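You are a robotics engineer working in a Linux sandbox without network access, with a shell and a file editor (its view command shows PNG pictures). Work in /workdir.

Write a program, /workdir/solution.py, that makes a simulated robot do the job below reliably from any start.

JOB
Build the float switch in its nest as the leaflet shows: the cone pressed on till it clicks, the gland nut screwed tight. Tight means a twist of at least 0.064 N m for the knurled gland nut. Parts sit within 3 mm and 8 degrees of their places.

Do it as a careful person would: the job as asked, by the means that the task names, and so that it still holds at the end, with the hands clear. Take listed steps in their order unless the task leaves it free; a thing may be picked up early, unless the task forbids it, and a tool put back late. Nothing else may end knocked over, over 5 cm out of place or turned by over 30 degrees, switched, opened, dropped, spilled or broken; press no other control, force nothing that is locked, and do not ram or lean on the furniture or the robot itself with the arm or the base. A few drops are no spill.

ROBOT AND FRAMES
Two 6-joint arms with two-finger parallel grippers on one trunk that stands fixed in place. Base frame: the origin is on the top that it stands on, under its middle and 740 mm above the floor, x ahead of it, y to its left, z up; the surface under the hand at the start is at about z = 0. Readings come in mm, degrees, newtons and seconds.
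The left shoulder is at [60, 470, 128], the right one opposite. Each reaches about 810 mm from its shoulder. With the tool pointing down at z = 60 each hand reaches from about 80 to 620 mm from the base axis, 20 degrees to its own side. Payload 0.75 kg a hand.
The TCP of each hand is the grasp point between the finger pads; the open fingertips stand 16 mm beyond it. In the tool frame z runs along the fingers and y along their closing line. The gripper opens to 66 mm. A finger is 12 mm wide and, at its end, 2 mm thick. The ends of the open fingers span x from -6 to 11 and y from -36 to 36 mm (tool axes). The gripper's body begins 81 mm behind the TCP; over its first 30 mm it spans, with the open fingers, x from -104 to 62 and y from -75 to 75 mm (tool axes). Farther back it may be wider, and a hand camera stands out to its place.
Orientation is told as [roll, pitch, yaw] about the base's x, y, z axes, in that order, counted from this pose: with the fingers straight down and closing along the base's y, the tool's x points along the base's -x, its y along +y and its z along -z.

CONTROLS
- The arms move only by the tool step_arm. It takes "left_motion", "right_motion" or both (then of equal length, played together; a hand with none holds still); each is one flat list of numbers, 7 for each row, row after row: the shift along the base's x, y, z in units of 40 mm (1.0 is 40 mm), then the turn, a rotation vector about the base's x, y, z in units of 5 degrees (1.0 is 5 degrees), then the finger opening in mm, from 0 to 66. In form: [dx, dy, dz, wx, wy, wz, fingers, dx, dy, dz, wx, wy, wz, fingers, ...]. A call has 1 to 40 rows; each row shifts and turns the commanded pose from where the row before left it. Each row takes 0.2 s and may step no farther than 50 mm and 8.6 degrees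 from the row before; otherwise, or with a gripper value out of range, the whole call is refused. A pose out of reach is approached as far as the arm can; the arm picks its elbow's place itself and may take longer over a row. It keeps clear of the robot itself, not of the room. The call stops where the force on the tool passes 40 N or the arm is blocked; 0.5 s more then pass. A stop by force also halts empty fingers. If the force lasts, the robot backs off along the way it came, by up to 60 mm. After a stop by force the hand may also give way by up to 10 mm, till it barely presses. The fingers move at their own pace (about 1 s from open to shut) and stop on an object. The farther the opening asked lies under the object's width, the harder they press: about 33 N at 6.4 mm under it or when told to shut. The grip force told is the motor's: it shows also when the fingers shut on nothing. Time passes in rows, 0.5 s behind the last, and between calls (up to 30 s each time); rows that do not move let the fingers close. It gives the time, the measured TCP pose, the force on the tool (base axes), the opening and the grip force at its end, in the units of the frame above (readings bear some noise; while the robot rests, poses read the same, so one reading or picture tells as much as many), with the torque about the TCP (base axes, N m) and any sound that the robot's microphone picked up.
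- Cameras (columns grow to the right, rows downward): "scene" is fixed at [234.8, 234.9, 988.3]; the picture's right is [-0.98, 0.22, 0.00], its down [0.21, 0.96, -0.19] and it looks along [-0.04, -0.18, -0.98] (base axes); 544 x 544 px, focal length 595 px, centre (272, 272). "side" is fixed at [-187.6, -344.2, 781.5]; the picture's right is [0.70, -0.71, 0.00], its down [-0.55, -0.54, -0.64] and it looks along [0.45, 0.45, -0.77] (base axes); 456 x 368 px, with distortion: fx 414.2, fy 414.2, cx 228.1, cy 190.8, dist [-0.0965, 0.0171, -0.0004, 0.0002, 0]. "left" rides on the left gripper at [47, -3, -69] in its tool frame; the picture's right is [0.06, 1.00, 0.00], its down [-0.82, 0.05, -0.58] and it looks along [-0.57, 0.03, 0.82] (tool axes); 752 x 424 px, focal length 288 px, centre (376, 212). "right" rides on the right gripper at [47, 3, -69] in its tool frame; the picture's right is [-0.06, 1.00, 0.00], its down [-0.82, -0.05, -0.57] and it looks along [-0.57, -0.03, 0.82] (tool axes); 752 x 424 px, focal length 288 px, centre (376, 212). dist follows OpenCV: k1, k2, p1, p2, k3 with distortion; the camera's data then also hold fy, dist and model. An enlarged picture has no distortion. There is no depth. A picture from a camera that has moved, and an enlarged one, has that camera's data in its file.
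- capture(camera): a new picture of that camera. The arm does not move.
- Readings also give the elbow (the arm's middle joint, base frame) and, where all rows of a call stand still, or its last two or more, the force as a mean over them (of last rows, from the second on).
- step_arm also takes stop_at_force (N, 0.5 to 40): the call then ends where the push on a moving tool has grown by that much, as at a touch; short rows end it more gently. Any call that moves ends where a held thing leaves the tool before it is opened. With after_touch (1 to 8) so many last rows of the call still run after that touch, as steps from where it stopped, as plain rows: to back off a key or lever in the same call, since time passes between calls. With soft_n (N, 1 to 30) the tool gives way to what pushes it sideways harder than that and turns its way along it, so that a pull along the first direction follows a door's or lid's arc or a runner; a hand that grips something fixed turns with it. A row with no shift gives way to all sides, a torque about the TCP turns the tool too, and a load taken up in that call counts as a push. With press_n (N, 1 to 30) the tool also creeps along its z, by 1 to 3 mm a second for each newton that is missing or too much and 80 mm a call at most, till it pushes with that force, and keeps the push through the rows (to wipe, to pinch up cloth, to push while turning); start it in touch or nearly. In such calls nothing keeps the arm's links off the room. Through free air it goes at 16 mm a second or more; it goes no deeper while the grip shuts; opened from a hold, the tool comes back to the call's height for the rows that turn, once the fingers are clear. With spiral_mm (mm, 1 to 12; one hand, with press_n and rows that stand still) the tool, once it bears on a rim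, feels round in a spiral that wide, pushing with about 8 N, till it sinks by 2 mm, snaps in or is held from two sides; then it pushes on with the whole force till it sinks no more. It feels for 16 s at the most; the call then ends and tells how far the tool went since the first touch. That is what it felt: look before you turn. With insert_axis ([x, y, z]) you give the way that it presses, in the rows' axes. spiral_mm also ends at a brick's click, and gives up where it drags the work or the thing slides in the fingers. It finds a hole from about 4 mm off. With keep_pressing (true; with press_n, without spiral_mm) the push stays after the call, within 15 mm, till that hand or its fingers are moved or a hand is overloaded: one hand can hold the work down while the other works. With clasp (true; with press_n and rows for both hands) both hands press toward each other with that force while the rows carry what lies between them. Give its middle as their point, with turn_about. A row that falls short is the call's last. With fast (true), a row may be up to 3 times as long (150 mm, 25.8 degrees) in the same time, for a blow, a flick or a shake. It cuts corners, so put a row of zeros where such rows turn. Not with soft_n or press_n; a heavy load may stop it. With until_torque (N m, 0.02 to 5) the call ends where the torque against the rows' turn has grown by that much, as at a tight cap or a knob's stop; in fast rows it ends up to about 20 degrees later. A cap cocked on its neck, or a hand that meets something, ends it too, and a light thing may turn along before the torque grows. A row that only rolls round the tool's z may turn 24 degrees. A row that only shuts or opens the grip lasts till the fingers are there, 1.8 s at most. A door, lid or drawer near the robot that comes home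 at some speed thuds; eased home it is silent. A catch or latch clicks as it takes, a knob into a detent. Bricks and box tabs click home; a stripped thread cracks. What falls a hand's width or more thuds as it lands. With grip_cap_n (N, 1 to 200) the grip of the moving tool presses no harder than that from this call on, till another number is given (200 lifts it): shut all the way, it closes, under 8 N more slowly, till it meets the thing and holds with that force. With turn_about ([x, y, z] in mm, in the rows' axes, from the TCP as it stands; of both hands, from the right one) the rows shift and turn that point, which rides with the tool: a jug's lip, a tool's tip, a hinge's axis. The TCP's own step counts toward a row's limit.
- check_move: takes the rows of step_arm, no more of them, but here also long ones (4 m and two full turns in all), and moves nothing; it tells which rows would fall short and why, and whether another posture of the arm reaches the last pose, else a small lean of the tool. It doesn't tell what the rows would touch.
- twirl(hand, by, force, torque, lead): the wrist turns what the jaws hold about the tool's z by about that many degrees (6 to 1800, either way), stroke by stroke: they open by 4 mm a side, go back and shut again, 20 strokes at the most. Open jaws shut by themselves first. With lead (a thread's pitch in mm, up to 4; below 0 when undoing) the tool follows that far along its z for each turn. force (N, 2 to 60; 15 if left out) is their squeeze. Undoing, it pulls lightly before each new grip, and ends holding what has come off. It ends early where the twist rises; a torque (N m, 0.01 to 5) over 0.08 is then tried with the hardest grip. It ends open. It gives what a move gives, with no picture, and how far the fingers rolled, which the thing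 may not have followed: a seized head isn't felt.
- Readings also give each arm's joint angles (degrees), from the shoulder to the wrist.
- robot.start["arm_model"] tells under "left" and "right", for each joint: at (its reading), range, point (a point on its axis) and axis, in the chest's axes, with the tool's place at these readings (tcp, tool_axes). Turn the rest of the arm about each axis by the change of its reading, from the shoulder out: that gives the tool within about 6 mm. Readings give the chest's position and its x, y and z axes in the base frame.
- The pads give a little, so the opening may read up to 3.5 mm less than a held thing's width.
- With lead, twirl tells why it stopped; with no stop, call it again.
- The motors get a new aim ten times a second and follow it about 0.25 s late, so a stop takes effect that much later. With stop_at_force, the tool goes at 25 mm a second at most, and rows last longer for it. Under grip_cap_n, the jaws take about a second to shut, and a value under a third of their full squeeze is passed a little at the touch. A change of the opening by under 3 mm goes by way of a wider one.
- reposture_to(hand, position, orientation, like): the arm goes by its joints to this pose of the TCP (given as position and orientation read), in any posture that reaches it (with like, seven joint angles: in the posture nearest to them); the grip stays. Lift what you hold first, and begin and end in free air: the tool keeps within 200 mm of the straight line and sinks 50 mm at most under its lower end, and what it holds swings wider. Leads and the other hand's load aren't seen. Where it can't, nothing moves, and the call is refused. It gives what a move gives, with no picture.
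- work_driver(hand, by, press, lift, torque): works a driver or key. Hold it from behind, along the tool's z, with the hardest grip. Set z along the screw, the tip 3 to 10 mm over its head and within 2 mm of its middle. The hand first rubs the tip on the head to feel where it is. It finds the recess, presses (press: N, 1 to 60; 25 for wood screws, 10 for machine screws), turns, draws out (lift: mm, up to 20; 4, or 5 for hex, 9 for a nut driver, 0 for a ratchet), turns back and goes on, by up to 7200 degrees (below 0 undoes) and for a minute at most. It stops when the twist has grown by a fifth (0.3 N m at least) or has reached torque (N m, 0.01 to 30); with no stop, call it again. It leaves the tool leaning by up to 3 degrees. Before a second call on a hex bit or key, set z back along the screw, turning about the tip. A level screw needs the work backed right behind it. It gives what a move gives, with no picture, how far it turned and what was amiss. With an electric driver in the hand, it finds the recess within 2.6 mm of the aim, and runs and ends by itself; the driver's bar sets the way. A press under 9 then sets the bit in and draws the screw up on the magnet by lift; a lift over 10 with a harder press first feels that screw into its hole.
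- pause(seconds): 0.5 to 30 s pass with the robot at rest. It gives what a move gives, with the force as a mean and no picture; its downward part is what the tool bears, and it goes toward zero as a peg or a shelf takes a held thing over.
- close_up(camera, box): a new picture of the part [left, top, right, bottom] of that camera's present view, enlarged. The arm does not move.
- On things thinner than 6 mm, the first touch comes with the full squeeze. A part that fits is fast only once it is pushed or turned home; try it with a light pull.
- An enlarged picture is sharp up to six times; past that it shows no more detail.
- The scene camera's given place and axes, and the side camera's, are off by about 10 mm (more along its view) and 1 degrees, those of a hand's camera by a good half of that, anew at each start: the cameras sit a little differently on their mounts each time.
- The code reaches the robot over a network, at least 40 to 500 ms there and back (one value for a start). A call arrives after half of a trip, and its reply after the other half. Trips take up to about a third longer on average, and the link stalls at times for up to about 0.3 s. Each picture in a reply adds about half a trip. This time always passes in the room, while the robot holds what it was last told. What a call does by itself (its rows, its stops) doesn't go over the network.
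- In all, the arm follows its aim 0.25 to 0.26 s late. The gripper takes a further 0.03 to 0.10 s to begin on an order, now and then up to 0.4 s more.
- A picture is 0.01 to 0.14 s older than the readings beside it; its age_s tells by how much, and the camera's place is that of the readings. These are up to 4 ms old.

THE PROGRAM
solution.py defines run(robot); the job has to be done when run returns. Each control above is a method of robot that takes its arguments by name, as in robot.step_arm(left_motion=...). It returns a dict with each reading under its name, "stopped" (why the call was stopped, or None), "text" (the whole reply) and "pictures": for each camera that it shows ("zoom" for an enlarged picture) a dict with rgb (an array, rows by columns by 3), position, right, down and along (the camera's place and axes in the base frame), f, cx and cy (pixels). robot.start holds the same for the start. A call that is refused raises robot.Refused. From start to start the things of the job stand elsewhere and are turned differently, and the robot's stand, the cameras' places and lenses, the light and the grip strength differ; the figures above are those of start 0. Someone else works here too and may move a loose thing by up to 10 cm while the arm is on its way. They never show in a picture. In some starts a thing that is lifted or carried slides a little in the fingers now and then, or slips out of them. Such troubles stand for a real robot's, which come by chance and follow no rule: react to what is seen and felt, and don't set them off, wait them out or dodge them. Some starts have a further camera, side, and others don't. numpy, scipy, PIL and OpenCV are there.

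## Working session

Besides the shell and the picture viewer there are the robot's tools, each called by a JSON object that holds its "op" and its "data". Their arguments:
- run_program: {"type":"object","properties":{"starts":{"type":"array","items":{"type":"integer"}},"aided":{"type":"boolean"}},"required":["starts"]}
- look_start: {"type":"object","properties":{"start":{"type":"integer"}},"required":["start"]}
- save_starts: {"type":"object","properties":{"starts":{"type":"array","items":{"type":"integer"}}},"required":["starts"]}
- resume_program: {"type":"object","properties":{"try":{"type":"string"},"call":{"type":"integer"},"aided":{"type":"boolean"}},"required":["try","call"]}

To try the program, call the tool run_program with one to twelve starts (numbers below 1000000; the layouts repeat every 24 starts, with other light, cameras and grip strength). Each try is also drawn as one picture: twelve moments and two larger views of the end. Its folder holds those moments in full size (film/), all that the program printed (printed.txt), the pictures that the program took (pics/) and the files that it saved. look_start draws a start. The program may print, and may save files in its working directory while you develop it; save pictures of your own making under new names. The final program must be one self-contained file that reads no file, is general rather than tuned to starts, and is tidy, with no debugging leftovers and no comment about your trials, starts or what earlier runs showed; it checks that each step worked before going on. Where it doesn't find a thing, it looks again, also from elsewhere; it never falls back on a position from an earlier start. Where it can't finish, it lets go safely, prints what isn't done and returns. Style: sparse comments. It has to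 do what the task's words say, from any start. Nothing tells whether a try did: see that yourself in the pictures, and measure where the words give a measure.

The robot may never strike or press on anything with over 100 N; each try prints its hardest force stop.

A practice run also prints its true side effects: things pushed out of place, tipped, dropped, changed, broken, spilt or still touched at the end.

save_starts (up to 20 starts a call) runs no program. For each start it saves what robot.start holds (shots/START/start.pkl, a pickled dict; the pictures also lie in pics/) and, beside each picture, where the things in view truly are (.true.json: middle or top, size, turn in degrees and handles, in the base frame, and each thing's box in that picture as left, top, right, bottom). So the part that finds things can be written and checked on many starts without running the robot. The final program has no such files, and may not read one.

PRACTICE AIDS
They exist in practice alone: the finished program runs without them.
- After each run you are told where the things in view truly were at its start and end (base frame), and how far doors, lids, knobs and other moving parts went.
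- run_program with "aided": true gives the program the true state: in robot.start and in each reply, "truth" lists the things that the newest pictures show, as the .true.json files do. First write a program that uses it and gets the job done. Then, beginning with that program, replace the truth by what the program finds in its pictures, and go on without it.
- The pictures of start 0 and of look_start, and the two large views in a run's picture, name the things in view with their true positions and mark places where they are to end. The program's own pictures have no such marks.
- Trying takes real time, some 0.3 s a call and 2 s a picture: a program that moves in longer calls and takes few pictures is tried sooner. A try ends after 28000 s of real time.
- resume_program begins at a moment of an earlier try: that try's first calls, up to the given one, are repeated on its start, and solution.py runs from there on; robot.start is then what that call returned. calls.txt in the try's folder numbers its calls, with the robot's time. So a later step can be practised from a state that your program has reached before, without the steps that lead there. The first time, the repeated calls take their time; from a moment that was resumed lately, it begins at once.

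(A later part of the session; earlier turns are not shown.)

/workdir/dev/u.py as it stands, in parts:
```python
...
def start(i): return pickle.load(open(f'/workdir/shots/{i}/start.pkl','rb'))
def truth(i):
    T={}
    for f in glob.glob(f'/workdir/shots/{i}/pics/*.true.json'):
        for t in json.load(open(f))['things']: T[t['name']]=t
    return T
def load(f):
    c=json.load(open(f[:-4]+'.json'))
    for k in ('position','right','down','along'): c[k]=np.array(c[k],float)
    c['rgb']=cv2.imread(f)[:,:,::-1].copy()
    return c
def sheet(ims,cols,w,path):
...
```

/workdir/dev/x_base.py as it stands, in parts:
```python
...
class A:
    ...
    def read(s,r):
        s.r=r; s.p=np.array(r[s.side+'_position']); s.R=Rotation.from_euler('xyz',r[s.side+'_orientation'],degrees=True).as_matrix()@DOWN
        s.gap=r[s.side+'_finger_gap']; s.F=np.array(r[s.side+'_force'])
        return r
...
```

```bash
cd /workdir/dev; cat a_geom.py b_models.py c_fit.py lib.py u.py kin.py x_base.py
```

```text
"""Builds the float switch: cup, ball guide, ball, switch carrier, gasket, cone, gland nut."""
import math

import cv2
import numpy as np
from scipy import ndimage
from scipy.spatial import ConvexHull
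from scipy.spatial.transform import Rotation

UP = np.array([0.0, 0.0, 1.0])
DOWN = np.diag([-1.0, 1.0, -1.0])
DEG = math.pi / 180


class Failed(Exception):
    pass


# ---------------------------------------------------------------- geometry

def turn(v):
    return cv2.Rodrigues(np.asarray(v, float))[0]


def unturn(R):
    return Rotation.from_matrix(R).as_rotvec()


def unit(v):
    return v / np.maximum(np.linalg.norm(v, axis=-1, keepdims=True), 1e-12)


def norm(v):
    return float(np.linalg.norm(v))


def wrap(a, period=2 * math.pi):
    return (a + period / 2) % period - period / 2


def swing(a, b):
    """The shortest rotation that takes direction a to direction b."""
    axis = np.cross(a, b)
    return turn(unit(axis) * math.atan2(norm(axis), a @ b))


def tilt_of(R):
    return math.acos(min(1.0, max(-1.0, R[2, 2])))


class Pose:
    def __init__(self, p=(0, 0, 0), R=None):
        self.p = np.array(p, float)
        self.R = np.eye(3) if R is None else np.array(R, float)

    def __matmul__(self, other):
        return Pose(self.R @ other.p + self.p, self.R @ other.R)

    def __call__(self, points):
        return np.asarray(points, float) @ self.R.T + self.p

    def inv(self):
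        return Pose(-self.R.T @ self.p, self.R.T)

    def shifted(self, d):
        return Pose(self.p + d, self.R)

    def moved(self, d):
        return Pose(self.p + d[:3], turn(d[3:]) @ self.R)

    def to(self, other):
        return np.r_[other.p - self.p, unturn(other.R @ self.R.T)]

    @property
    def yaw(self):
        return math.atan2(self.R[1, 0], self.R[0, 0])


def upright(p, yaw=0.0):
    return Pose(p, turn(UP * yaw))


def pointing_down(p, yaw):
    return Pose(p, turn(UP * yaw) @ DOWN)


class Lathe:
    """A solid of revolution. Its closed profile (r, z) runs anticlockwise; smooth corners show only in outline."""

    def __init__(self, colour, profile, smooth=()):
        self.colour = colour
        self.a = np.array(profile, float)
        self.b = np.roll(self.a, -1, 0)
        self.normal = unit((self.b - self.a)[:, ::-1] * [1, -1])
        self.corner = unit(self.normal + np.roll(self.normal, 1, 0))
        self.smooth = smooth

    def edges(self, eye, step):
        """Points, tangents and outward normals of the creases and of the outline seen from eye."""
        out = []

        def add(rz, phi, n, tangent=None):
            c, s, o = np.cos(phi), np.sin(phi), np.ones_like(phi)
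            t = [-s, c, 0 * o] if tangent is None else [tangent[0] * c, tangent[0] * s, tangent[1] * o]
            out.append(np.column_stack([rz[0] * c, rz[0] * s, rz[1] * o, *t, n[0] * c, n[0] * s, n[1] * o]))

        for i in np.flatnonzero(self.a[:, 0]):
            count = max(12, int(2 * math.pi * self.a[i, 0] / step))
            phi = np.arange(count) * 2 * math.pi / count
            if i in self.smooth:
                sight = np.column_stack([eye[0] * np.cos(phi) + eye[1] * np.sin(phi), eye[2] + 0 * phi]) - self.a[i]
                phi = phi[(sight @ self.normal[i]) * (sight @ self.normal[i - 1]) < 0]
            add(self.a[i], phi, self.corner[i])
        far, bearing = max(math.hypot(eye[0], eye[1]), 1e-6), math.atan2(eye[1], eye[0])
        for a, b, n in zip(self.a, self.b, self.normal):
            if n[0] < 0.05:
                continue
            cos = (n @ a - n[1] * eye[2]) / (n[0] * far)
            if abs(cos) < 1:
                count = max(1, int(norm(b - a) / step))
                rz = (a + np.outer((np.arange(count) + 0.5) / count, b - a)).T
                for side in (-1, 1):
                    add(rz, np.full(count, bearing + side * math.acos(cos)), n, unit(b - a))
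        return np.vstack(out)

    def depth(self, eye, rays):
        """How far each ray runs until it meets the solid."""
        best = np.full(len(rays), np.inf)
        dz, dd, od = rays[:, 2], (rays[:, :2] ** 2).sum(1), rays[:, :2] @ eye[:2]
        oo = eye[:2] @ eye[:2]
        with np.errstate(all="ignore"):
            for (r0, z0), (r1, z1) in zip(self.a, self.b):
                if z0 == z1:
                    t = (z0 - eye[2]) / dz
                    rr = oo + 2 * od * t + dd * t * t
                    hit = (rr >= min(r0, r1) ** 2) & (rr <= max(r0, r1) ** 2)
                    best = np.where(hit & (t > 0) & (t < best), t, best)
                elif r0 or r1:
                    k = (r1 - r0) / (z1 - z0)
                    r = r0 + k * (eye[2] - z0)
                    qa, qb = dd - (k * dz) ** 2, od - r * k * dz
                    root = np.sqrt(qb * qb - qa * (oo - r * r))
                    for t in ((-qb - root) / qa, (-qb + root) / qa):
                        z = eye[2] + t * dz
                        hit = (z >= min(z0, z1)) & (z <= max(z0, z1))
                        best = np.where(hit & (t > 0) & (t < best), t, best)
        return best


class Sphere:
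    def __init__(self, colour, radius):
        self.colour, self.radius, self.middle = colour, radius, UP * radius

    def edges(self, eye, step):
        d = eye - self.middle
        k = self.radius / norm(d)
        phi = np.arange(0, 2 * math.pi, step / self.radius)
        R = swing(UP, unit(d))
        n = np.column_stack([np.cos(phi), np.sin(phi), 0 * phi]) * math.sqrt(1 - k * k) + UP * k
        t = np.column_stack([-np.sin(phi), np.cos(phi), 0 * phi])
        return np.hstack([self.middle + n @ R.T * self.radius, t @ R.T, n @ R.T])

    def depth(self, eye, rays):
        along = rays @ (self.middle - eye)
        inside = along ** 2 - norm(self.middle - eye) ** 2 + self.radius ** 2
        return np.where(inside > 0, along - np.sqrt(np.abs(inside)), np.inf)


class Block:
    """The convex hull of some corners; lines names the corner pairs that show as edges."""

    def __init__(self, colour, corners, lines=()):
        self.colour, self.corners, self.lines = colour, np.array(corners, float), lines
        self.planes = np.unique(ConvexHull(self.corners).equations.round(6), axis=0)

    def edges(self, eye, step):
        out = [np.zeros((0, 9))]
        for i, j in self.lines:
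            a, b = self.corners[i], self.corners[j]
            count = max(2, int(norm(b - a) / step))
            faces = np.abs(self.planes @ np.r_[(a + b) / 2, 1]) < 1e-3
            rest = np.r_[unit(b - a), unit(self.planes[faces, :3].sum(0))]
            out.append(np.hstack([a + np.outer((np.arange(count) + 0.5) / count, b - a), np.tile(rest, (count, 1))]))
        return np.vstack(out)

    def depth(self, eye, rays):
        slope = rays @ self.planes[:, :3].T
        t = -(self.planes @ np.r_[eye, 1]) / np.where(np.abs(slope) < 1e-9, 1e-9, slope)
        enter = np.where(slope < -1e-9, t, -np.inf).max(1)
        leave = np.where(slope >= -1e-9, t, np.inf).min(1)
        return np.where((enter < leave) & (enter > 0), enter, np.inf)


def box(colour, x, y, z0, z1, lines=None):
    corners = [(sx * x, sy * y, z) for z in (z0, z1) for sx, sy in ((-1, -1), (1, -1), (1, 1), (-1, 1))]
    every = [(i, (i + 1) % 4) for i in range(4)] + [(i + 4, (i + 1) % 4 + 4) for i in range(4)]
    return Block(colour, corners, every + [(i, i + 4) for i in range(4)] if lines is None else lines)


def depth_of(things, eye, rays):
    """Distance along each ray to the nearest of things, a list of (solids, pose)."""
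    best = np.full(len(rays), np.inf)
    for solids, pose in things:
        local_eye, local_rays = pose.inv()(eye), rays @ pose.R
        for solid in solids:
            best = np.minimum(best, solid.depth(local_eye, local_rays))
    return best


# ---------------------------------------------------------------- the things (mm, z = 0 at their foot)

SHAPES = {
    "nest": [box("grey", 55, 50, 0, 8), Lathe("grey", [(37, 8), (37, 19.3), (27.1, 19.3), (25.6, 17.8), (25.6, 8)])],
    "cup": [Lathe("orange", [(0, 0), (23.5, 0), (25, 1.5), (25, 14.5), (28, 14.5), (29.5, 16), (29.5, 34.2),
                             (26.3, 34.2), (26.3, 49), (25.3, 50), (23, 50), (23, 16), (14.3, 16), (14.3, 4), (0, 4)])],
    "guide": [Lathe("white", [(10.5, 0), (13, 0), (14, 0.8), (14, 49.2), (13, 50), (10.5, 50)])],
    "ball": [Sphere("steel", 10)],
    "carrier": [Lathe("blue", [(14.3, 0), (19, 0), (19, 10.2), (0, 10.2), (0, 7), (14.3, 7)]),
                box("black", 13.8, 5.45, 10.2, 24.1)],
    "gasket": [Lathe("black", [(27.2, 0), (30, 0), (30, 8), (27.2, 8)])],
    "cone": [Lathe("orange", [(27, 0), (30, 0), (30, 26), (12.5, 49.4), (7.7, 49.4), (7.7, 59.3), (0, 59.3), (0, 45),
                              (27, 25)])],
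    "nut": [Lathe("black", [(8, 0), (12.2, 0), (12.2, 14.2), (11, 16.5), (9.5, 19.5), (6, 22), (0, 22), (0, 12), (8, 12)],
                  smooth=(3, 4, 5))],
}


def fingers(gap):
    """The two fingers in the tool frame, and the blocks that carry them."""
    solids = []
    for side in (-1, 1):
        corners = [(5.05, 0, 16), (-5.05, 0, 16), (5.05, 1.3, 16), (-5.05, 1.3, 16),
                   (14.2, 4.4, -29), (-20.6, 4.4, -29), (14.2, 21.95, -29), (-20.6, 21.95, -29)]
        root = [(x, y, z) for x, z in ((10, -26), (17, -40), (17, -60), (-22, -29), (-34, -66)) for y in (6, 50)]
        for points, lines in ((corners, ((0, 1), (1, 5), (2, 6))), (root, ())):
            solids.append(Block("black", (np.array(points) + [0, gap / 2, 0]) * [1, side, 1], lines))
    return solids


# ---------------------------------------------------------------- pictures

def ramp(x, low, high):
    return np.clip((x - low) / (high - low), 0, 1)


class View:
    """A picture with its camera. Colours are scaled so that the bench mat looks the same in any light."""
    MAT = np.array([62.0, 118.0, 86.0])

    def __init__(self, picture, camera=None, gain=None):
        self.camera = camera or self.told_camera(picture)
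        self.f = float(picture["f"])
        self.centre = np.array([picture["cx"], picture["cy"]], float) - 0.5
        raw = np.asarray(picture["rgb"], np.float32)
        self.size = np.array(raw.shape[1::-1])
        self.gain = self.mat_gain(raw) if gain is None else gain
        self.image = cv2.GaussianBlur(raw, (0, 0), 0.7) * self.gain.astype(np.float32)

    @staticmethod
    def told_camera(picture):
        u, _, v = np.linalg.svd(np.column_stack([picture[k] for k in ("right", "down", "along")]))
        return Pose(picture["position"], u @ v)

    @classmethod
    def mat_gain(cls, raw):
        small = cv2.blur(raw, (5, 5))[::4, ::4].reshape(-1, 3)
        green = small[(small[:, 1] > 1.3 * small[:, 0]) & (small[:, 1] > 1.08 * small[:, 2]) & (small[:, 1] > 25)]
        return cls.MAT / np.median(green, 0) if len(green) > 200 else np.ones(3)

    def project(self, points):
        local = self.camera.inv()(points)
        return self.centre + self.f * local[..., :2] / np.maximum(local[..., 2:], 1e-3)

    def rays(self, uv):
        xy = (np.asarray(uv, float) - self.centre) / self.f
        return unit(np.concatenate([xy, np.ones_like(xy[..., :1])], -1)) @ self.camera.R.T

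    def on_level(self, uv, z):
        rays = self.rays(uv)
        return self.camera.p + rays * (z - self.camera.p[2]) / rays[..., 2:]

    def within(self, uv, margin=0):
        return ((uv >= margin) & (uv <= self.size - 1 - margin)).all(-1)

    def scale(self, point):
        """Pixels per mm at a point."""
        return self.f / max(self.camera.inv()(point)[2], 1.0)

    def sample(self, uv, image=None):
        uv = uv.astype(np.float32)
        return cv2.remap(self.image if image is None else image, uv[..., 0], uv[..., 1], cv2.INTER_LINEAR,
                         borderMode=cv2.BORDER_REPLICATE)


def likeness(colour, rgb):
    """How well (0 to 1) colours fit a colour's name."""
    r, g, b = rgb[..., 0] + 4, rgb[..., 1] + 4, rgb[..., 2] + 4
    if colour == "orange":
        return ramp(r / g, 1.1, 1.35) * ramp(r / b, 1.5, 2.2)
    if colour == "blue":
        return ramp(b / r, 1.5, 2.0) * ramp(b / g, 1.2, 1.5)
    mat = ramp(g / r, 1.25, 1.55) * ramp(g / b, 1.05, 1.2)
    if colour == "mat":
        return mat
    plain = (1 - mat) * ramp(r / b, 1.9, 1.45) * ramp(b / r, 2.0, 1.55)
    if colour == "black":
        return ramp(g, 85, 55) * np.maximum(plain, ramp(g, 45, 30) * ramp(r / b, 1.9, 1.45) * ramp(b / r, 2.0, 1.55))
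    if colour == "white":
        return plain * ramp(g, 90, 150)
    return plain


class Fit:
    def __init__(self, pose, support=0.0, count=0, information=None):
        self.pose, self.support, self.count, self.information = pose, support, count, information


def visible_edges(view, solids, pose, hiders, spacing):
    """Edge points in view: place, pixel, pixel normal, colour, and whether the thing lies on either side."""
    eye = pose.inv()(view.camera.p)
    step = spacing / view.scale(pose.p)
    parts = [solid.edges(eye, step) for solid in solids]
    colours = np.concatenate([[solid.colour] * len(part) for solid, part in zip(solids, parts)])
    edges = np.vstack(parts)
    points = pose(edges[:, :3])
    uv = view.project(points)
    along = view.project(points + 0.1 * edges[:, 3:6] @ pose.R.T) - uv
    lifted = points + 0.15 * edges[:, 6:] @ pose.R.T - view.camera.p
    far = np.linalg.norm(lifted, axis=1)
    keep = view.within(uv, 3) & (np.linalg.norm(along, axis=1) > 0.02 * view.scale(pose.p))
    keep[keep] = depth_of([(solids, pose), *hiders], view.camera.p, unit(lifted[keep])) > far[keep] - 0.1
    points, uv, colours, far = points[keep], uv[keep], colours[keep], far[keep]
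    normal = unit(along[keep][:, ::-1] * [1, -1])
    own, free = [], np.ones(len(uv), bool)
    for side in (-2.0, 2.0):
        rays = view.rays(uv + side * normal)
        own.append(np.isfinite(depth_of([(solids, pose)], view.camera.p, rays)))
        free &= depth_of(hiders, view.camera.p, rays) > far - 1
    return points[free], uv[free], normal[free], colours[free], np.column_stack(own)[free]


def edge_candidates(view, uv, normal, colours, own, reach, best=4):
    """For each edge point the offsets and weights of the likeliest picture edges along its normal."""
    offsets = np.arange(-reach - 3, reach + 4, dtype=float)
    tangent = normal[:, ::-1] * [1, -1]
    line = uv[:, None] + offsets[:, None] * normal[:, None]
    profile = sum(view.sample(line + k * tangent[:, None]) for k in (-2.4, -0.8, 0.8, 2.4)) / 4
    slope = np.linalg.norm(profile[:, 2:] - profile[:, :-2], axis=2)
    left, mid, right = slope[:, 1:-3], slope[:, 2:-2], slope[:, 3:-1]
    weight = mid ** 2 / (mid ** 2 + 12.0 ** 2) * ((mid >= left) & (mid > right)) * view.within(line[:, 3:-3], 1)
    sides = profile[:, :-6], profile[:, 6:]
    for colour in set(colours):
        rows = colours == colour
        like = [likeness(colour, side[rows]) for side in sides]
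        mat = [likeness("mat", side[rows]) for side in sides]
        factor = 0.1 + 0.9 * np.maximum(*like)
        for k in (0, 1):
            factor = factor * np.where(own[rows, k, None], 1 - 0.8 * mat[k], 1 - 0.5 * like[k])
        weight[rows] *= factor
    place = offsets[3:-3] + np.clip((left - right) / (2 * np.minimum(left + right - 2 * mid, -1e-6)), -0.5, 0.5)
    order = np.argsort(-weight, axis=1)[:, :best]
    return np.take_along_axis(place, order, 1), np.take_along_axis(weight, order, 1)


def pixel_jacobian(view, points, normal, origin):
    local = view.camera.inv()(points)
    push = np.column_stack([normal, -(normal * local[:, :2]).sum(1) / local[:, 2]]) * view.f / local[:, 2:]
    push = push @ view.camera.R.T
    return np.hstack([push, np.cross(points - origin, push)])


def fit(view, solids, guess, spread, hiders=(), tries=40):
    """Fits a shape to the edges in a picture. spread is the guess's doubt: 3 shifts (mm), 3 turns (rad)."""
    spread = np.array(spread, float)
    prior = np.diag(1 / spread ** 2)
    pose, result = guess, Fit(guess)
    random = np.random.default_rng(0)
    for stage in range(4):
        points, uv, normal, colours, own = visible_edges(view, solids, pose, hiders, 5.0)
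        if len(uv) < 12:
            return Fit(guess)
        J = pixel_jacobian(view, points, normal, pose.p)
        doubt = np.percentile(np.linalg.norm(J * spread, axis=1), 80)
        reach = int(np.clip(2.2 * doubt, 5, 70)) if stage == 0 else (8, 4, 4)[stage - 1]
        place, weight = edge_candidates(view, uv, normal, colours, own, reach, 6 if stage == 0 else 3)
        back = pose.to(guess)
        steps = np.zeros((tries if stage == 0 else 1, 6))
        steps[1:] = random.normal(size=(len(steps) - 1, 6)) * spread
        outer = (J[:, :, None] * J[:, None]).reshape(-1, 36)
        for width in np.geomspace(max(reach / 5, 1.2), 1.5 if stage == 0 else 0.8, 10 if stage == 0 else 5):
            miss = place - (steps @ J.T)[:, :, None]
            w = weight * np.exp(-0.5 * (miss / width) ** 2)
            w /= w.sum(2, keepdims=True) + 0.1
            information = (w.sum(2) @ outer).reshape(-1, 6, 6) / (3 * width) ** 2
            pull = (w * place).sum(2) @ J / (3 * width) ** 2 + prior @ back
            steps = np.linalg.solve(information + prior, pull[..., None])[..., 0]
        miss = place - (steps @ J.T)[:, :, None]
        match = (weight * np.exp(-0.5 * (miss / 1.3) ** 2)).max(2)
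        k = np.argmax(match.sum(1) - (((steps - back) / spread) ** 2).sum(1))
        pose = pose.moved(steps[k])
        result = Fit(pose, float(match[k].mean()), len(uv), information[k])
    return result


def locate(view, solids, guess, reach, hiders=()):
    """Slides a shape's coloured silhouette up to reach mm across the picture; gives the best pose and its score."""
    edges = np.vstack([solid.edges(guess.inv()(view.camera.p), 4.0)[:, :3] for solid in solids])
    outline = view.project(guess(edges))
    low, high = outline.min(0), outline.max(0)
    cell = max((high - low).max() / 60, 0.7)
    scale = view.scale(guess.p) / cell
    band, shift = max(2, int(4 * scale)), int(math.ceil(reach * scale))
    pad = band + shift + 1
    u, v = (low[k] + cell * np.arange(-pad, (high - low)[k] / cell + pad) for k in (0, 1))
    grid = np.stack(np.meshgrid(u, v), -1)
    rgb = view.sample(grid, cv2.blur(view.image, (int(cell) | 1,) * 2))
    seen = view.within(grid)
    if hiders:
        seen &= (depth_of(hiders, view.camera.p, view.rays(grid).reshape(-1, 3)) > norm(guess.p - view.camera.p)
                 ).reshape(seen.shape)
    inner = grid[shift:len(v) - shift, shift:len(u) - shift]
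    rays = view.rays(inner).reshape(-1, 3)
    depths = np.array([depth_of([([solid], guess)], view.camera.p, rays).reshape(inner.shape[:2]) for solid in solids])
    body = np.isfinite(depths.min(0))
    rim = ndimage.binary_dilation(body, iterations=band) & ~body

    def total(image, mask):
        return cv2.matchTemplate((image * seen).astype(np.float32), mask.astype(np.float32), cv2.TM_CCORR)

    def area(mask):
        return np.maximum(total(1, mask), 0.4 * mask.sum() + 1e-6)

    like = [likeness(solid.colour, rgb) for solid in solids]
    inside = sum(total(image, body & (depths.argmin(0) == k)) for k, image in enumerate(like)) / area(body)
    score = inside - 0.7 * total(like[0], rim) / area(rim)
    row, column = np.unravel_index(np.argmax(score), score.shape)
    middle = guess(edges.mean(0))
    ray = view.rays(view.project(middle) + cell * np.array([column - shift, row - shift]))
    axis = guess.R[:, 2] if abs(guess.R[:, 2] @ ray) > 0.4 else UP
    spot = view.camera.p + ray * ((middle - view.camera.p) @ axis) / (ray @ axis)
    return guess.shifted(spot - middle), float(score[row, column])

import glob,sys
sys.path.insert(0,'/workdir/dev')
from u import *
for f in sorted(glob.glob('/workdir/dev/[a-h]_*.py')): exec(compile(open(f).read(),f,'exec'))
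np.set_printoptions(precision=2,suppress=True,linewidth=200)
def draw(view,things,hiders=(),im=None,col=(0,255,255),k=1,sp=5.0):
    if im is None: im=cv2.resize(np.clip(view.image[:,:,::-1],0,255).astype(np.uint8),None,fx=k,fy=k,interpolation=cv2.INTER_CUBIC)
    for i,(s,p) in enumerate(things):
        e=visible_edges(view,s,p,list(hiders)+[t for j,t in enumerate(things) if j!=i],sp)
        for u in e[1]:
            x,y=ip((u+.5)*k-.5); im[max(y,0):y+1+(k>1),max(x,0):x+1+(k>1)]=col
    return im
import cv2,pickle,numpy as np,json,glob,os
def proj(c,P):
    d=np.array(P,float)-c['position']; z=d@np.array(c['along']); x=d@np.array(c['right'])/z; y=d@np.array(c['down'])/z
    if 'dist' in c:
        k=c['dist']; r2=x*x+y*y; s=1+k[0]*r2+k[1]*r2*r2; x,y=x*s,y*s
    return np.stack([c['cx']+c['f']*x,c['cy']+c['f']*y],-1)
def ip(p): return tuple(int(round(v)) for v in p)
def start(i): return pickle.load(open(f'/workdir/shots/{i}/start.pkl','rb'))
def truth(i):
    T={}
    for f in glob.glob(f'/workdir/shots/{i}/pics/*.true.json'):
        for t in json.load(open(f))['things']: T[t['name']]=t
    return T
def load(f):
    c=json.load(open(f[:-4]+'.json'))
    for k in ('position','right','down','along'): c[k]=np.array(c[k],float)
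    c['rgb']=cv2.imread(f)[:,:,::-1].copy()
    return c
def sheet(ims,cols,w,path):
    ims=[cv2.resize(i,(w,int(round(i.shape[0]*w/i.shape[1]))),interpolation=cv2.INTER_AREA if i.shape[1]>w else cv2.INTER_CUBIC) for i in ims]
    rows=[]
    for k in range(0,len(ims),cols):
        r=ims[k:k+cols]; h=max(i.shape[0] for i in r)
        r=[np.pad(i,((0,h-i.shape[0]),(0,0),(0,0))) for i in r]
        r+= [np.zeros((h,w,3),np.uint8)]*(cols-len(r))
        rows.append(np.hstack(r))
    cv2.imwrite(path,np.vstack(rows))
def last(n=0): return sorted(glob.glob('/workdir/runs/*'))[-1-n]
import numpy as np
from scipy.spatial.transform import Rotation as Rot
DOWN=np.diag([-1.,1,-1])
def rpy(o): return Rot.from_euler('xyz',o,degrees=True).as_matrix()@DOWN
class K:
    def __init__(s,m,chest=(0,0,128)):
        idx=[0,1,3,4,5,6]
        s.at=np.radians(np.array(m['at'])[idx]); s.pt=np.array(m['point'])[idx]+chest; s.ax=np.array(m['axis'])[idx]; s.ax/=np.linalg.norm(s.ax,axis=1)[:,None]
        s.tcp=np.array(m['tcp'])+chest; s.R=np.array(m['tool_axes']).T
        u,_,v=np.linalg.svd(s.R); s.R=u@v
    def fk(s,q):
        R=np.eye(3); t=np.zeros(3); P=[];A=[]
        for i in range(6):
            P.append(R@s.pt[i]+t); A.append(R@s.ax[i])
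            Ri=Rot.from_rotvec(s.ax[i]*(q[i]-s.at[i])).as_matrix()
            t=t+R@(s.pt[i]-Ri@s.pt[i]); R=R@Ri
        p=R@s.tcp+t; P=np.array(P);A=np.array(A)
        return p,R@s.R,np.vstack([np.cross(A,p-P).T,A.T])
    def ik(s,p,R,q):
        q=q.copy()
        for _ in range(30):
            p0,R0,J=s.fk(q); e=np.r_[p-p0,Rot.from_matrix(R@R0.T).as_rotvec()]
            dq=np.linalg.solve(J,e); q+=dq*min(1,.3/max(1e-9,abs(dq).max()))
            if abs(dq).max()<1e-7:break
        return q
import math, pickle
import cv2
import numpy as np
from scipy.spatial.transform import Rotation
DOWN = np.diag([-1.0, 1.0, -1.0])
def turn(v): return cv2.Rodrigues(np.asarray(v, float))[0]
def unturn(R): return Rotation.from_matrix(R).as_rotvec()
def down(yaw): return turn([0,0,math.radians(yaw)])@DOWN
def rpy(R): return [float(v) for v in Rotation.from_matrix(R@DOWN.T).as_euler('xyz',degrees=True)]
class A:
    def __init__(s,robot,side):
        s.robot,s.side=robot,side; s.read(robot.start); s.grip=66
    def read(s,r):
        s.r=r; s.p=np.array(r[s.side+'_position']); s.R=Rotation.from_euler('xyz',r[s.side+'_orientation'],degrees=True).as_matrix()@DOWN
        s.gap=r[s.side+'_finger_gap']; s.F=np.array(r[s.side+'_force'])
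        return r
    def step(s,dp,dw=(0,0,0),grip=None,mm=35,still=0,**k):
        if grip is not None: s.grip=grip
        dp=np.array(dp,float); dw=np.degrees(dw)
        n=max(1,math.ceil(np.linalg.norm(dp)/mm),math.ceil(np.linalg.norm(dw)/8))
        rows=[*(dp/40/n),*(dw/5/n),s.grip]*n+[0,0,0,0,0,0,s.grip]*still
        r=s.read(s.robot.step_arm(**{s.side+'_motion':[float(v) for v in rows]},**k))
        if r['stopped']: print('STOP',r['stopped'])
        return r
    def go(s,p,R=None,it=1,**k):
        for _ in range(it):
            r=s.step(np.array(p)-s.p,unturn(R@s.R.T) if R is not None else (0,0,0),**k)
        return r
def zoom(robot,cam,c,P,rad):
    d=np.array(P)-c['position']; z=d@c['along']; u=c['cx']+c['f']*(d@c['right'])/z; v=c['cy']+c['f']*(d@c['down'])/z; h=rad*c['f']/z
    H,W=c['rgb'].shape[:2]
    box=[max(0,u-h),max(0,v-h),min(W,u+h),min(H,v+h)]
    try: return robot.close_up(camera=cam,box=[int(b) for b in box])
    except robot.Refused as e: print('refused',e)
```

```bash
cd /workdir; cat solution.py; cat dev/t4.py dev/t5.py dev/t6.py dev/t7.py; python3 -c "
import pickle
s=pickle.load(open('shots/0/start.pkl','rb'))
print(s.keys()); print(s['arm_model']); print(s['text'])
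"; ls runs; ls start0/pics shots/0/pics
```

```text
import math, pickle
import cv2
import numpy as np
from scipy.spatial.transform import Rotation
DOWN = np.diag([-1.0, 1.0, -1.0])
def turn(v): return cv2.Rodrigues(np.asarray(v, float))[0]
def unturn(R): return Rotation.from_matrix(R).as_rotvec()
def down(yaw): return turn([0,0,math.radians(yaw)])@DOWN
def rpy(R): return [float(v) for v in Rotation.from_matrix(R@DOWN.T).as_euler('xyz',degrees=True)]
class A:
    def __init__(s,robot,side):
        s.robot,s.side=robot,side; s.read(robot.start); s.grip=66
    def read(s,r):
        s.r=r; s.p=np.array(r[s.side+'_position']); s.R=Rotation.from_euler('xyz',r[s.side+'_orientation'],degrees=True).as_matrix()@DOWN
        s.gap=r[s.side+'_finger_gap']; s.F=np.array(r[s.side+'_force'])
        return r
    def step(s,dp,dw=(0,0,0),grip=None,mm=35,still=0,**k):
        if grip is not None: s.grip=grip
        dp=np.array(dp,float); dw=np.degrees(dw)
        n=max(1,math.ceil(np.linalg.norm(dp)/mm),math.ceil(np.linalg.norm(dw)/8))
        rows=[*(dp/40/n),*(dw/5/n),s.grip]*n+[0,0,0,0,0,0,s.grip]*still
        r=s.read(s.robot.step_arm(**{s.side+'_motion':[float(v) for v in rows]},**k))
        if r['stopped']: print('STOP',r['stopped'])
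        return r
    def go(s,p,R=None,it=1,**k):
        for _ in range(it):
            r=s.step(np.array(p)-s.p,unturn(R@s.R.T) if R is not None else (0,0,0),**k)
        return r
def zoom(robot,cam,c,P,rad):
    d=np.array(P)-c['position']; z=d@c['along']; u=c['cx']+c['f']*(d@c['right'])/z; v=c['cy']+c['f']*(d@c['down'])/z; h=rad*c['f']/z
    H,W=c['rgb'].shape[:2]
    box=[max(0,u-h),max(0,v-h),min(W,u+h),min(H,v+h)]
    try: return robot.close_up(camera=cam,box=[int(b) for b in box])
    except robot.Refused as e: print('refused',e)
from scipy.spatial.transform import Rotation as Rot
class K:
    def __init__(s,m,chest=(0,0,128)):
        idx=[0,1,3,4,5,6]
        s.at=np.radians(np.array(m['at'])[idx]); s.pt=np.array(m['point'])[idx]+chest; s.ax=np.array(m['axis'])[idx]; s.ax/=np.linalg.norm(s.ax,axis=1)[:,None]
        s.tcp=np.array(m['tcp'])+chest; s.R=np.array(m['tool_axes']).T
        u,_,v=np.linalg.svd(s.R); s.R=u@v
    def fk(s,q):
        R=np.eye(3); t=np.zeros(3); P=[];A=[]
        for i in range(6):
            P.append(R@s.pt[i]+t); A.append(R@s.ax[i])
            Ri=Rot.from_rotvec(s.ax[i]*(q[i]-s.at[i])).as_matrix()
            t=t+R@(s.pt[i]-Ri@s.pt[i]); R=R@Ri
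        p=R@s.tcp+t; P=np.array(P);A=np.array(A)
        return p,R@s.R,np.vstack([np.cross(A,p-P).T,A.T])
    def ik(s,p,R,q):
        q=q.copy()
        for _ in range(30):
            p0,R0,J=s.fk(q); e=np.r_[p-p0,Rot.from_matrix(R@R0.T).as_rotvec()]
            dq=np.linalg.solve(J,e); q+=dq*min(1,.3/max(1e-9,abs(dq).max()))
            if abs(dq).max()<1e-7:break
        return q
def run(robot):
    log=[]; rng=np.random.default_rng(1)
    for side,P in (('left',[300,200,160]),('right',[330,-40,150])):
        a=A(robot,side)
        if log: a.read(r)
        k=K(robot.start['arm_model'][side]); a.go(P,down(0),still=3)
        qm=lambda: k.ik(a.p,a.R,np.radians(np.array(a.r[side+'_joint angles'])[[0,1,3,4,5,6]]))
        qc=qm(); q0=qc.copy(); sgn=np.ones(6)
        for i in range(110):
            flip=rng.random(6)<.15; sgn[flip]*=-1; off=np.degrees(qc-q0); sgn=np.where(abs(off)>3,-np.sign(off),sgn)
            d=np.radians(sgn*rng.choice([0,.1,.2,.3,.5,1.0],6))
            p1,R1,_=k.fk(qc); p2,R2,_=k.fk(qc+d); qc=qc+d
            r=a.step(p2-p1,unturn(R2@R1.T),still=1)
            log.append((side,np.degrees(qc-q0),np.degrees(qm()-q0),k.fk(qc)[2].T@np.r_[a.F/1000,r[side+'_moment']],r['clock']))
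        r=a.go([330,380 if side=='left' else -380,250],down(0))
    pickle.dump(log,open('log.pkl','wb'))
exec(open('/workdir/dev/lib.py').read())
from scipy.optimize import least_squares
log=pickle.load(open('dev/log_nest23.pkl','rb'))
def tool(r,s): return Pose(r[s+'_position'],Rotation.from_euler('xyz',r[s+'_orientation'],degrees=True).as_matrix()@DOWN)
def lines(p,gap):
    out=[]
    for s in (-1,1):
        y=gap/2+p[0]
        out+=[((p[1],s*y,16),(p[2],s*y,16)),((p[2],s*y,16),(p[2]+p[3],s*(y+p[7]),-24)),((p[1],s*(y+p[4]),16),(p[1]+p[5],s*(y+p[4]+p[6]),-4))]
    return np.array(out,float)
data=[]
for tag,s,r,pic in log:
    if tag.startswith('finger') and r[s+'_finger_gap']>5:
        cam=tool(r,s).inv()@View.told_camera(pic); v=View(pic,cam)
        m=likeness('mat',v.image)
        G=v.image[...,1]-v.image[...,0]
        data.append((s,r[s+'_finger_gap'],v,cam))
for s in('left','right'):
    c=[d[3] for d in data if d[0]==s][0]; print(s,c.p,c.R.round(4).tolist())
def contour(v):
    G=v.image[...,1]; f=4
    Gu=cv2.resize(G,None,fx=f,fy=f,interpolation=cv2.INTER_CUBIC)
    m=(Gu<78).astype(np.uint8); cs=cv2.findContours(m,cv2.RETR_EXTERNAL,cv2.CHAIN_APPROX_NONE)[0]
    return (np.vstack([c[:,0] for c in cs if len(c)>600])+.5)/f-.5
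C=[contour(d[2]) for d in data]
from scipy.spatial import cKDTree
TR=[cKDTree(c) for c in C]
def res(x,cut):
    out=[]
    for (s,gap,v,cam),c,tr in zip(data,C,TR):
        v.camera=cam.moved(x[8:14] if s=='left' else x[14:20])
        for a,b in lines(x[:8],gap):
            uv=v.project(a+np.outer(np.linspace(.1,.9,12),b-a)); n=unit(uv[-1]-uv[0])[::-1]*[1,-1]
            d=(c[tr.query(uv)[1]]-uv)@n*288/v.f
            out.append(np.where(v.within(uv,2),d,0))
    return np.r_[np.concatenate(out),x[8:]/np.tile([3,3,3,.004,.004,.004],2)*.3,(x[1]+x[2])*10]
x=np.r_[0,6,-6,-5,2,4,12,0,np.zeros(12)].astype(float)
for k,s in enumerate(('left','right')):
    best=None
    for dx in range(-14,15,3):
        for dy in range(-12,13,3):
            for dz in (-6,0,6):
                y=x.copy(); y[8+6*k:11+6*k]=dx,dy,dz; e=np.minimum(abs(res(y,0)),8).sum()
                if best is None or e<best[0]: best=e,y
    x=best[1]
for fs in (4,2,1,.5):
    x=least_squares(res,x,args=(0,),loss='cauchy',f_scale=fs,diff_step=None,x_scale=np.r_[np.ones(8),np.tile([1,1,1,.01,.01,.01],2)]).x
print(x[:8]); print(x[8:11],x[11:14]/DEG,x[14:17],x[17:20]/DEG, np.median(abs(res(x,0))))
ims=[]
for s,gap,v,cam in data:
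    im=np.clip(v.image[...,::-1],0,255).astype(np.uint8).copy()
    for a,b in lines(x[:8],gap): cv2.line(im,ip(v.project(a)),ip(v.project(b)),(0,255,255))
    ims.append(im)
sheet([ims[i] for i in (1,3,6,9)],2,600,'pics/a.png')
exec(open('/workdir/dev/lib.py').read())
def tool(r,s): return Pose(r[s+'_position'],Rotation.from_euler('xyz',r[s+'_orientation'],degrees=True).as_matrix()@DOWN)
out=[];ims=[]
for i in range(24):
    st=start(i)
    for s in('left','right'):
        pic=st['pictures'][s]; cam=tool(st,s).inv()@View.told_camera(pic); v=View(pic,cam,View(st['pictures']['scene']).gain if 0 else None)
        F=fingers(st[s+'_finger_gap'])
        r=fit(v,F,Pose(),[5,5,5,.008,.008,.008],tries=200); r=fit(v,F,r.pose,[2,2,2,.008,.008,.008])
        c=r.pose.inv()@cam
        if r.support>.5: out.append(np.r_[c.p-cam.p,unturn(c.R@cam.R.T)/DEG])
        if i<6 or r.support<.5: print(i,s,cam.p,c.p-cam.p,unturn(c.R@cam.R.T)/DEG,round(r.support,2),r.count)
print(np.mean(out,0),np.std(out,0),len(out))
log=pickle.load(open('dev/log_nest23.pkl','rb'))
for k in (0,2,3,5):
    tag,s,r,pic=log[k]; cam=tool(r,s).inv()@View.told_camera(pic); v=View(pic,cam); F=fingers(r[s+'_finger_gap'])
    p=fit(v,F,Pose([4,4,4]),[3,3,3,.008,.008,.008],tries=200).pose
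    g=np.stack(np.meshgrid(np.arange(752),np.arange(424)),-1); m=np.isfinite(depth_of([(F,p)],v.camera.p,v.rays(g).reshape(-1,3))).reshape(424,752)
    im=np.clip(v.image[...,::-1],0,255).astype(np.uint8).copy(); im[m,2]+=50; ims.append(im)
sheet(ims,2,500,'pics/a.png')
exec(open('/workdir/dev/lib.py').read())
from kin import K
from scipy.optimize import least_squares
def tool(r,s): return Pose(r[s+'_position'],Rotation.from_euler('xyz',r[s+'_orientation'],degrees=True).as_matrix()@DOWN)
log=pickle.load(open('dev/log_nest23.pkl','rb')); st=start(23)
mount={}
for tag,s,r,pic in log:
    if tag=='finger' and r[s+'_finger_gap']>60:
        cam=tool(r,s).inv()@View.told_camera(pic); v=View(pic,cam); F=fingers(66)
        f=fit(v,F,Pose(),[5,5,5,.008,.008,.008],tries=200); f=fit(v,F,f.pose,[2,2,2,.008,.008,.008]); mount[s]=f.pose.inv()@cam; print(s,mount[s].p,f.support)
obs={'left':[],'right':[]}
for tag,s,r,pic in log:
    if tag!='nest': continue
    T=tool(r,s); v=View(pic,T@mount[s]); H=[(fingers(66),T)]
    g,sc=locate(v,SHAPES['nest'],upright([155,62,0],85*DEG),35,H)
    f=fit(v,SHAPES['nest'],g,[5,5,6,.06,.06,.08],H,tries=200); f=fit(v,SHAPES['nest'],f.pose,[2,2,3,.02,.02,.02],H,tries=60)
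    print(s,round(sc,2),f.pose.p,f.pose.R[:2,2]/DEG,round(f.pose.yaw/DEG,1),round(f.support,2),f.count,np.array(r[s+'_joint angles'])[[0,1,3,4,5,6]])
    if f.support>.45: obs[s].append((np.radians(np.array(r[s+'_joint angles'])[[0,1,3,4,5,6]]),T,v.camera.inv()@f.pose))
pickle.dump((obs,mount),open('dev/obs23.pkl','wb'))
exec(open('/workdir/dev/lib.py').read())
from kin import K
from scipy.optimize import least_squares
obs,mount=pickle.load(open('dev/obs23.pkl','rb')); st=start(23)
Ks={s:K(st['arm_model'][s]) for s in obs}
Q={s:[Ks[s].ik(T.p,T.R,q) for q,T,_ in obs[s]] for s in obs}
print('ik-reading',{s:np.abs(np.degrees([a-o[0] for a,o in zip(Q[s],obs[s])])).max(0) for s in obs})
def grav(k,q):
    p,R,J=k.fk(q); A=J[3:].T
    # point masses: elbow, wrist, gripper
    tau=np.zeros(6)
    Rr=np.eye(3); t=np.zeros(3); P=[]
    for i in range(6):
        P.append(Rr@k.pt[i]+t); Ri=turn(k.ax[i]*(q[i]-k.at[i])); t=t+Rr@(k.pt[i]-Ri@k.pt[i]); Rr=Rr@Ri
    for m,c,n in ((1.1,P[2],2),(.7,(P[2]+P[4])/2,3),(.9,p-R[:,2]*125-R[:,0]*10,6)):
        for i in range(n): tau[i]+=np.cross(c-P[i],[0,0,-9.8*m/1000])@A[i]
    return tau
G={s:[grav(Ks[s],q) for q in Q[s]] for s in obs}
print(np.array(G['left']).mean(0),np.array(G['left']).std(0))
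for use_c,use_m in ((0,0),(0,1),(1,1)):
  def res(x,raw=False):
    N=upright([x[0],x[1],0],x[2]); out=[]
    for j,s in enumerate(obs):
        y=x[3+18*j:21+18*j]
        for q,g,(q0,T,C) in zip(Q[s],G[s],obs[s]):
            p,R,_=Ks[s].fk(q+y[:6]+use_c*y[12:18]*g); P=Pose(p,R)@mount[s].moved(use_m*y[6:12])@C
            out.append(N.to(P))
    out=np.array(out)
    if raw: return out
    return np.r_[(out/[.7,.7,.7,.004,.004,.003]).ravel(),x[3:]/np.tile([.04]*6+[2,2,2,.008,.008,.008]+[.02]*6,2)]
  x=least_squares(res,np.r_[155,70,1.55,np.zeros(36)],x_scale='jac').x
  print('sag',use_c,'mount',use_m,'nest',x[:2],x[2]/DEG,'rms',res(x,True).std(0)/[1,1,1,DEG,DEG,DEG])
  for j,s in enumerate(obs):
    y=x[3+18*j:21+18*j]; print('  ',s,y[:6]/DEG,y[6:9],y[9:12]/DEG,y[12:]/DEG)
print(res(x,True)[:16]/[1,1,1,DEG,DEG,DEG])
dict_keys(['stopped', 'text', 'clock', 'left_position', 'left_orientation', 'left_force', 'left_moment', 'left_finger_gap', 'left_gripper_force', 'left_joint angles', 'left_elbow', 'right_position', 'right_orientation', 'right_force', 'right_moment', 'right_finger_gap', 'right_gripper_force', 'right_joint angles', 'right_elbow', 'chest position', 'chest axes', 'pictures', 'arm_model'])
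{'left': {'at': [53.88, 29.77, 0.0, 43.51, -0.03, 107.46, 53.78], 'range': [[-175.0, 175.0], [-104.0, 70.0], [0.0, 0.0], [2.0, 178.0], [-175.0, 175.0], [-105.0, 126.0], [-175.0, 175.0]], 'point': [[60.0, 470.0, -48.0], [60.0, 470.0, 0.0], [60.0, 470.0, 0.0], [178.3, 307.9, 230.9], [291.2, 153.2, 288.4], [347.6, 75.8, 317.2], [346.9, 77.0, 212.4]], 'axis': [[0.0, 0.0, -1.0], [0.8078, 0.5895, 0.0], [0.0, 0.0, 0.0], [0.8078, 0.5895, 0.0], [-0.5646, 0.7736, -0.2877], [0.8077, 0.5896, 0.0006], [0.0072, -0.0108, 0.9999]], 'slides': [False, False, False, False, False, False, False], 'tcp': [346.3, 78.0, 117.4], 'tool_axes': [[-1.0, 0.0008, 0.0064], [0.0008, 0.9999, 0.0108], [-0.0064, 0.0108, -0.9999]]}, 'right': {'at': [39.77, 3.84, 0.0, 87.74, 0.14, 89.03, 39.67], 'range': [[-175.0, 175.0], [-104.0, 70.0], [0.0, 0.0], [2.0, 178.0], [-175.0, 175.0], [-105.0, 126.0], [-175.0, 175.0]], 'point': [[60.0, -470.0, -48.0], [60.0, -470.0, 0.0], [60.0, -470.0, 0.0], [121.1, -419.1, 295.4], [274.8, -291.2, 289.8], [351.6, -227.3, 287.1], [350.6, -227.8, 182.3]], 'axis': [[0.0, 0.0, 1.0], [-0.6397, 0.7686, 0.0], [0.0, 0.0, 0.0], [-0.6397, 0.7686, 0.0], [0.7683, 0.6394, -0.0276], [-0.6396, 0.7687, 0.0024], [-0.0097, -0.0049, -0.9999]], 'slides': [False, False, False, False, False, False, False], 'tcp': [349.8, -228.3, 87.3], 'tool_axes': [[-1.0, -0.0009, 0.0089], [-0.0009, 1.0, -0.0049], [-0.0089, -0.0049, -0.9999]]}}
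clock: 0.0
left_position: [346.5, 78.1, 245.3]
left_orientation: [0.6, 0.4, 0.0]
left_force: [-0.7, 0.5, 0.2]
left_moment: [0.02, 0.0, -0.03]
left_finger_gap: 65.9
left_gripper_force: 0.0
left_joint angles: [53.9, 29.8, 0.0, 43.5, 0.0, 107.5, 53.8]
left_elbow: [177.8, 308.0, 358.7]
right_position: [349.9, -228.5, 215.3]
right_orientation: [-0.3, 0.5, 0.0]
right_force: [0.2, 0.2, -0.3]
right_moment: [0.03, 0.0, 0.02]
right_finger_gap: 65.9
right_gripper_force: 0.1
right_joint angles: [39.8, 3.8, 0.0, 87.7, 0.1, 89.0, 39.7]
right_elbow: [121.0, -419.1, 423.0]
chest position: [-0.1, 0.1, 128.1]
chest axes: [[1.0, 0.0, 0.0], [0.0, 1.0, 0.0], [0.0, 0.0, 1.0]]
002_start1
003_start7
005_start0
006_start0
007_start23
008_start23
009_start23
010_start23
011_start23
011_start7
shots/0/pics:
000_left.json
000_left.png
000_left.true.json
000_right.json
000_right.png
000_right.true.json
000_scene.json
000_scene.png
000_scene.true.json
000_side.json
000_side.png
000_side.true.json

start0/pics:
000_left.json
000_left.png
000_right.json
000_right.png
000_scene.json
000_scene.png
000_side.json
000_side.png
```

View /workdir/start0/pics/000_scene.png

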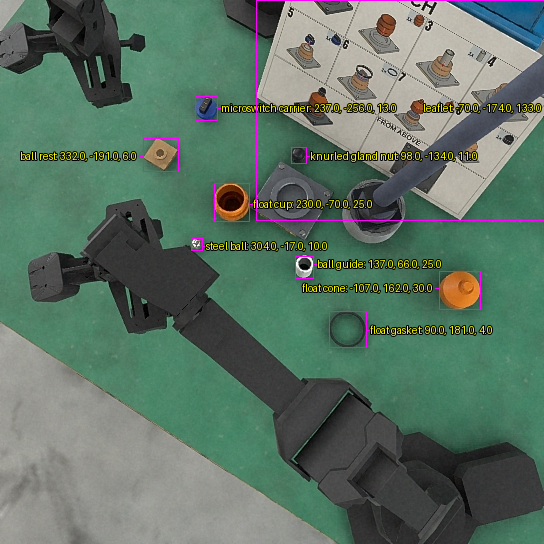

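```bash
cd /workdir; cat > dev/t9.py <<'E'
exec(open('/workdir/dev/lib.py').read())
ims=[]
for i in range(24):
    st=start(i); T=truth(i); im=st['pictures']['scene']['rgb'][:,:,::-1].copy()
    cv2.putText(im,str(i),(5,40),0,1.4,(0,255,255),3); ims.append(im)
    print(i,'side' in st['pictures'],st['pictures']['scene']['position'].round(),' '.join(f"{k.split()[-1][:4]}({t['centre'][0]:.0f},{t['centre'][1]:.0f}"+(f",{t['yaw']:.0f}" if k=='leaflet' else '')+")" for k,t in sorted(T.items())), 'L',np.round(st['left_position']),'R',np.round(st['right_position']))
sheet(ims[:12],4,400,'pics/a.png'); sheet(ims[12:],4,400,'pics/b.png')
E
python3 dev/t9.py
```

```text
0 True [235. 235. 988.] guid(137,66) rest(332,-191) cone(-107,162) cup(230,-70) gask(90,181) nut(98,-134) leaf(-70,-174,134) carr(237,-256) ball(304,-17) L [346.  78. 245.] R [ 350. -228.  215.]
1 True [ 333. -235.  995.] guid(218,-295) rest(150,-270) cone(166,113) cup(312,-120) gask(124,298) nut(100,93) carr(39,-233) ball(87,-127) L [286. 210. 297.] R [343. -88. 242.]
2 True [ 29. 333. 918.] guid(229,423) rest(332,332) cone(6,195) cup(253,269) gask(130,229) nut(103,5) leaf(362,-52,-149) carr(272,378) ball(212,292) L [304. 425. 274.] R [291.  12. 197.]
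3 True [ 494.  -24. 1009.] guid(52,68) rest(21,-191) cone(411,210) cup(302,-41) gask(218,134) nut(134,-75) carr(77,-122) ball(192,-138) L [337. 111. 254.] R [ 324. -144.  252.]
4 True [ 295.  290. 1006.] guid(-40,188) rest(150,-220) cone(226,-90) cup(147,-329) gask(256,31) nut(137,278) carr(60,-242) ball(89,22) L [378. 178. 214.] R [ 325. -138.  214.]
5 True [ 227. -281.  969.] guid(-119,-83) rest(21,-191) cone(333,82) cup(201,-73) gask(359,223) nut(227,241) leaf(-68,210,41) carr(-28,-125) ball(47,-72) L [301. 291. 324.] R [350. -49. 212.]
6 True [ 482. -334. 1306.] guid(196,-186) cone(387,-60) cup(258,-129) gask(84,62) nut(151,211) carr(6,-149) ball(195,-28) L [323. 144. 214.] R [ 334. -117.  244.]
7 True [ 587.  -66. 1418.] guid(137,45) rest(150,-320) cone(75,-166) cup(308,-248) gask(251,-1) nut(71,42) carr(-16,-316) ball(215,-286) L [396. 470. 204.] R [ 344. -467.  335.]
8 True [ 517.   72. 1083.] guid(243,-235) rest(332,-191) cone(-112,163) cup(156,-287) gask(58,-117) nut(76,149) carr(198,-101) ball(281,-134) L [396. 470. 204.] R [ 333. -450.  310.]
9 True [ 495. -153. 1135.] guid(321,489) rest(332,403) cone(265,72) cup(425,256) gask(107,163) nut(26,132) carr(395,376) ball(327,255) L [363. 471. 259.] R [ 396. -469.  204.]
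10 True [ 430. -195.  941.] guid(194,-401) rest(150,-320) cone(153,113) cup(12,-160) gask(57,117) nut(112,11) carr(34,-289) ball(84,-207) L [290.  -2. 213.] R [ 290. -408.  336.]
11 True [ 300. -288. 1005.] guid(169,-9) rest(92,-120) cone(355,176) cup(348,21) gask(496,106) nut(509,265) leaf(191,276,39) carr(2,-116) ball(88,-29) L [352. 228. 254.] R [285. -54. 236.]
12 True [ 373. -323.  945.] guid(63,57) rest(150,-320) cone(-10,151) cup(53,-165) gask(173,99) nut(208,-110) carr(-21,-325) ball(160,-239) L [290.  -4. 212.] R [ 374. -418.  298.]
13 True [ 453. -360. 1259.] guid(94,92) rest(150,-220) cone(266,302) cup(228,56) gask(326,75) nut(123,143) carr(85,-120) ball(70,-183) L [295. 196. 275.] R [ 336. -113.  214.]
14 True [-58. 292. 943.] guid(179,295) rest(332,403) cone(129,-77) cup(285,260) gask(231,66) nut(50,114) leaf(419,-11,-136) carr(432,295) ball(232,315) L [288. 304. 335.] R [290.   2. 212.]
15 True [423.  -1. 986.] guid(-29,-82) rest(21,-191) cone(227,221) cup(85,-72) gask(362,219) nut(178,112) leaf(-72,202,49) carr(233,54) ball(133,-219) L [308. 175. 292.] R [ 333. -121.  214.]
16 True [ 343. -220. 1091.] guid(-36,-226) rest(150,-220) cone(135,309) cup(155,-76) gask(74,219) nut(20,141) carr(183,-301) ball(40,-91) L [338. 433. 340.] R [ 396. -471.  205.]
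17 True [398. -33. 975.] guid(-72,-262) rest(150,-320) cone(15,198) cup(69,-173) gask(198,250) nut(172,143) carr(53,-293) ball(170,-220) L [343.  88. 214.] R [ 295. -196.  269.]
18 True [ 482.  -65. 1385.] guid(96,-155) cone(66,285) cup(244,-20) gask(92,92) nut(235,177) carr(175,-114) ball(334,-233) L [378. 181. 214.] R [ 318. -157.  240.]
19 True [ 273.  223. 1158.] guid(377,226) rest(332,403) cone(-24,121) cup(153,262) gask(74,185) nut(53,84) carr(195,408) ball(259,285) L [318. 433. 342.] R [ 396. -470.  205.]
20 True [ -41.  246. 1028.] guid(208,226) rest(332,332) cone(-107,-45) cup(400,392) gask(58,108) nut(126,34) leaf(293,-134,-143) carr(380,200) ball(384,135) L [412. 430. 281.] R [291.   3. 223.]
21 True [ 147.  183. 1070.] guid(-34,-211) rest(150,-270) cone(20,190) cup(91,-166) gask(215,35) nut(155,125) carr(233,-183) ball(22,-219) L [397. 469. 288.] R [ 321. -312.  293.]
22 True [ 340. -352.  993.] guid(-67,-146) cone(419,65) cup(6,-110) gask(318,-38) nut(172,222) carr(-174,-160) ball(14,-201) L [287.  44. 267.] R [ 323. -326.  309.]
23 True [311. -76. 953.] guid(161,285) rest(200,-170) cone(264,357) cup(110,-56) gask(118,161) nut(218,149) carr(281,21) ball(192,-115) L [323. 266. 297.] R [346. -74. 213.]
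```

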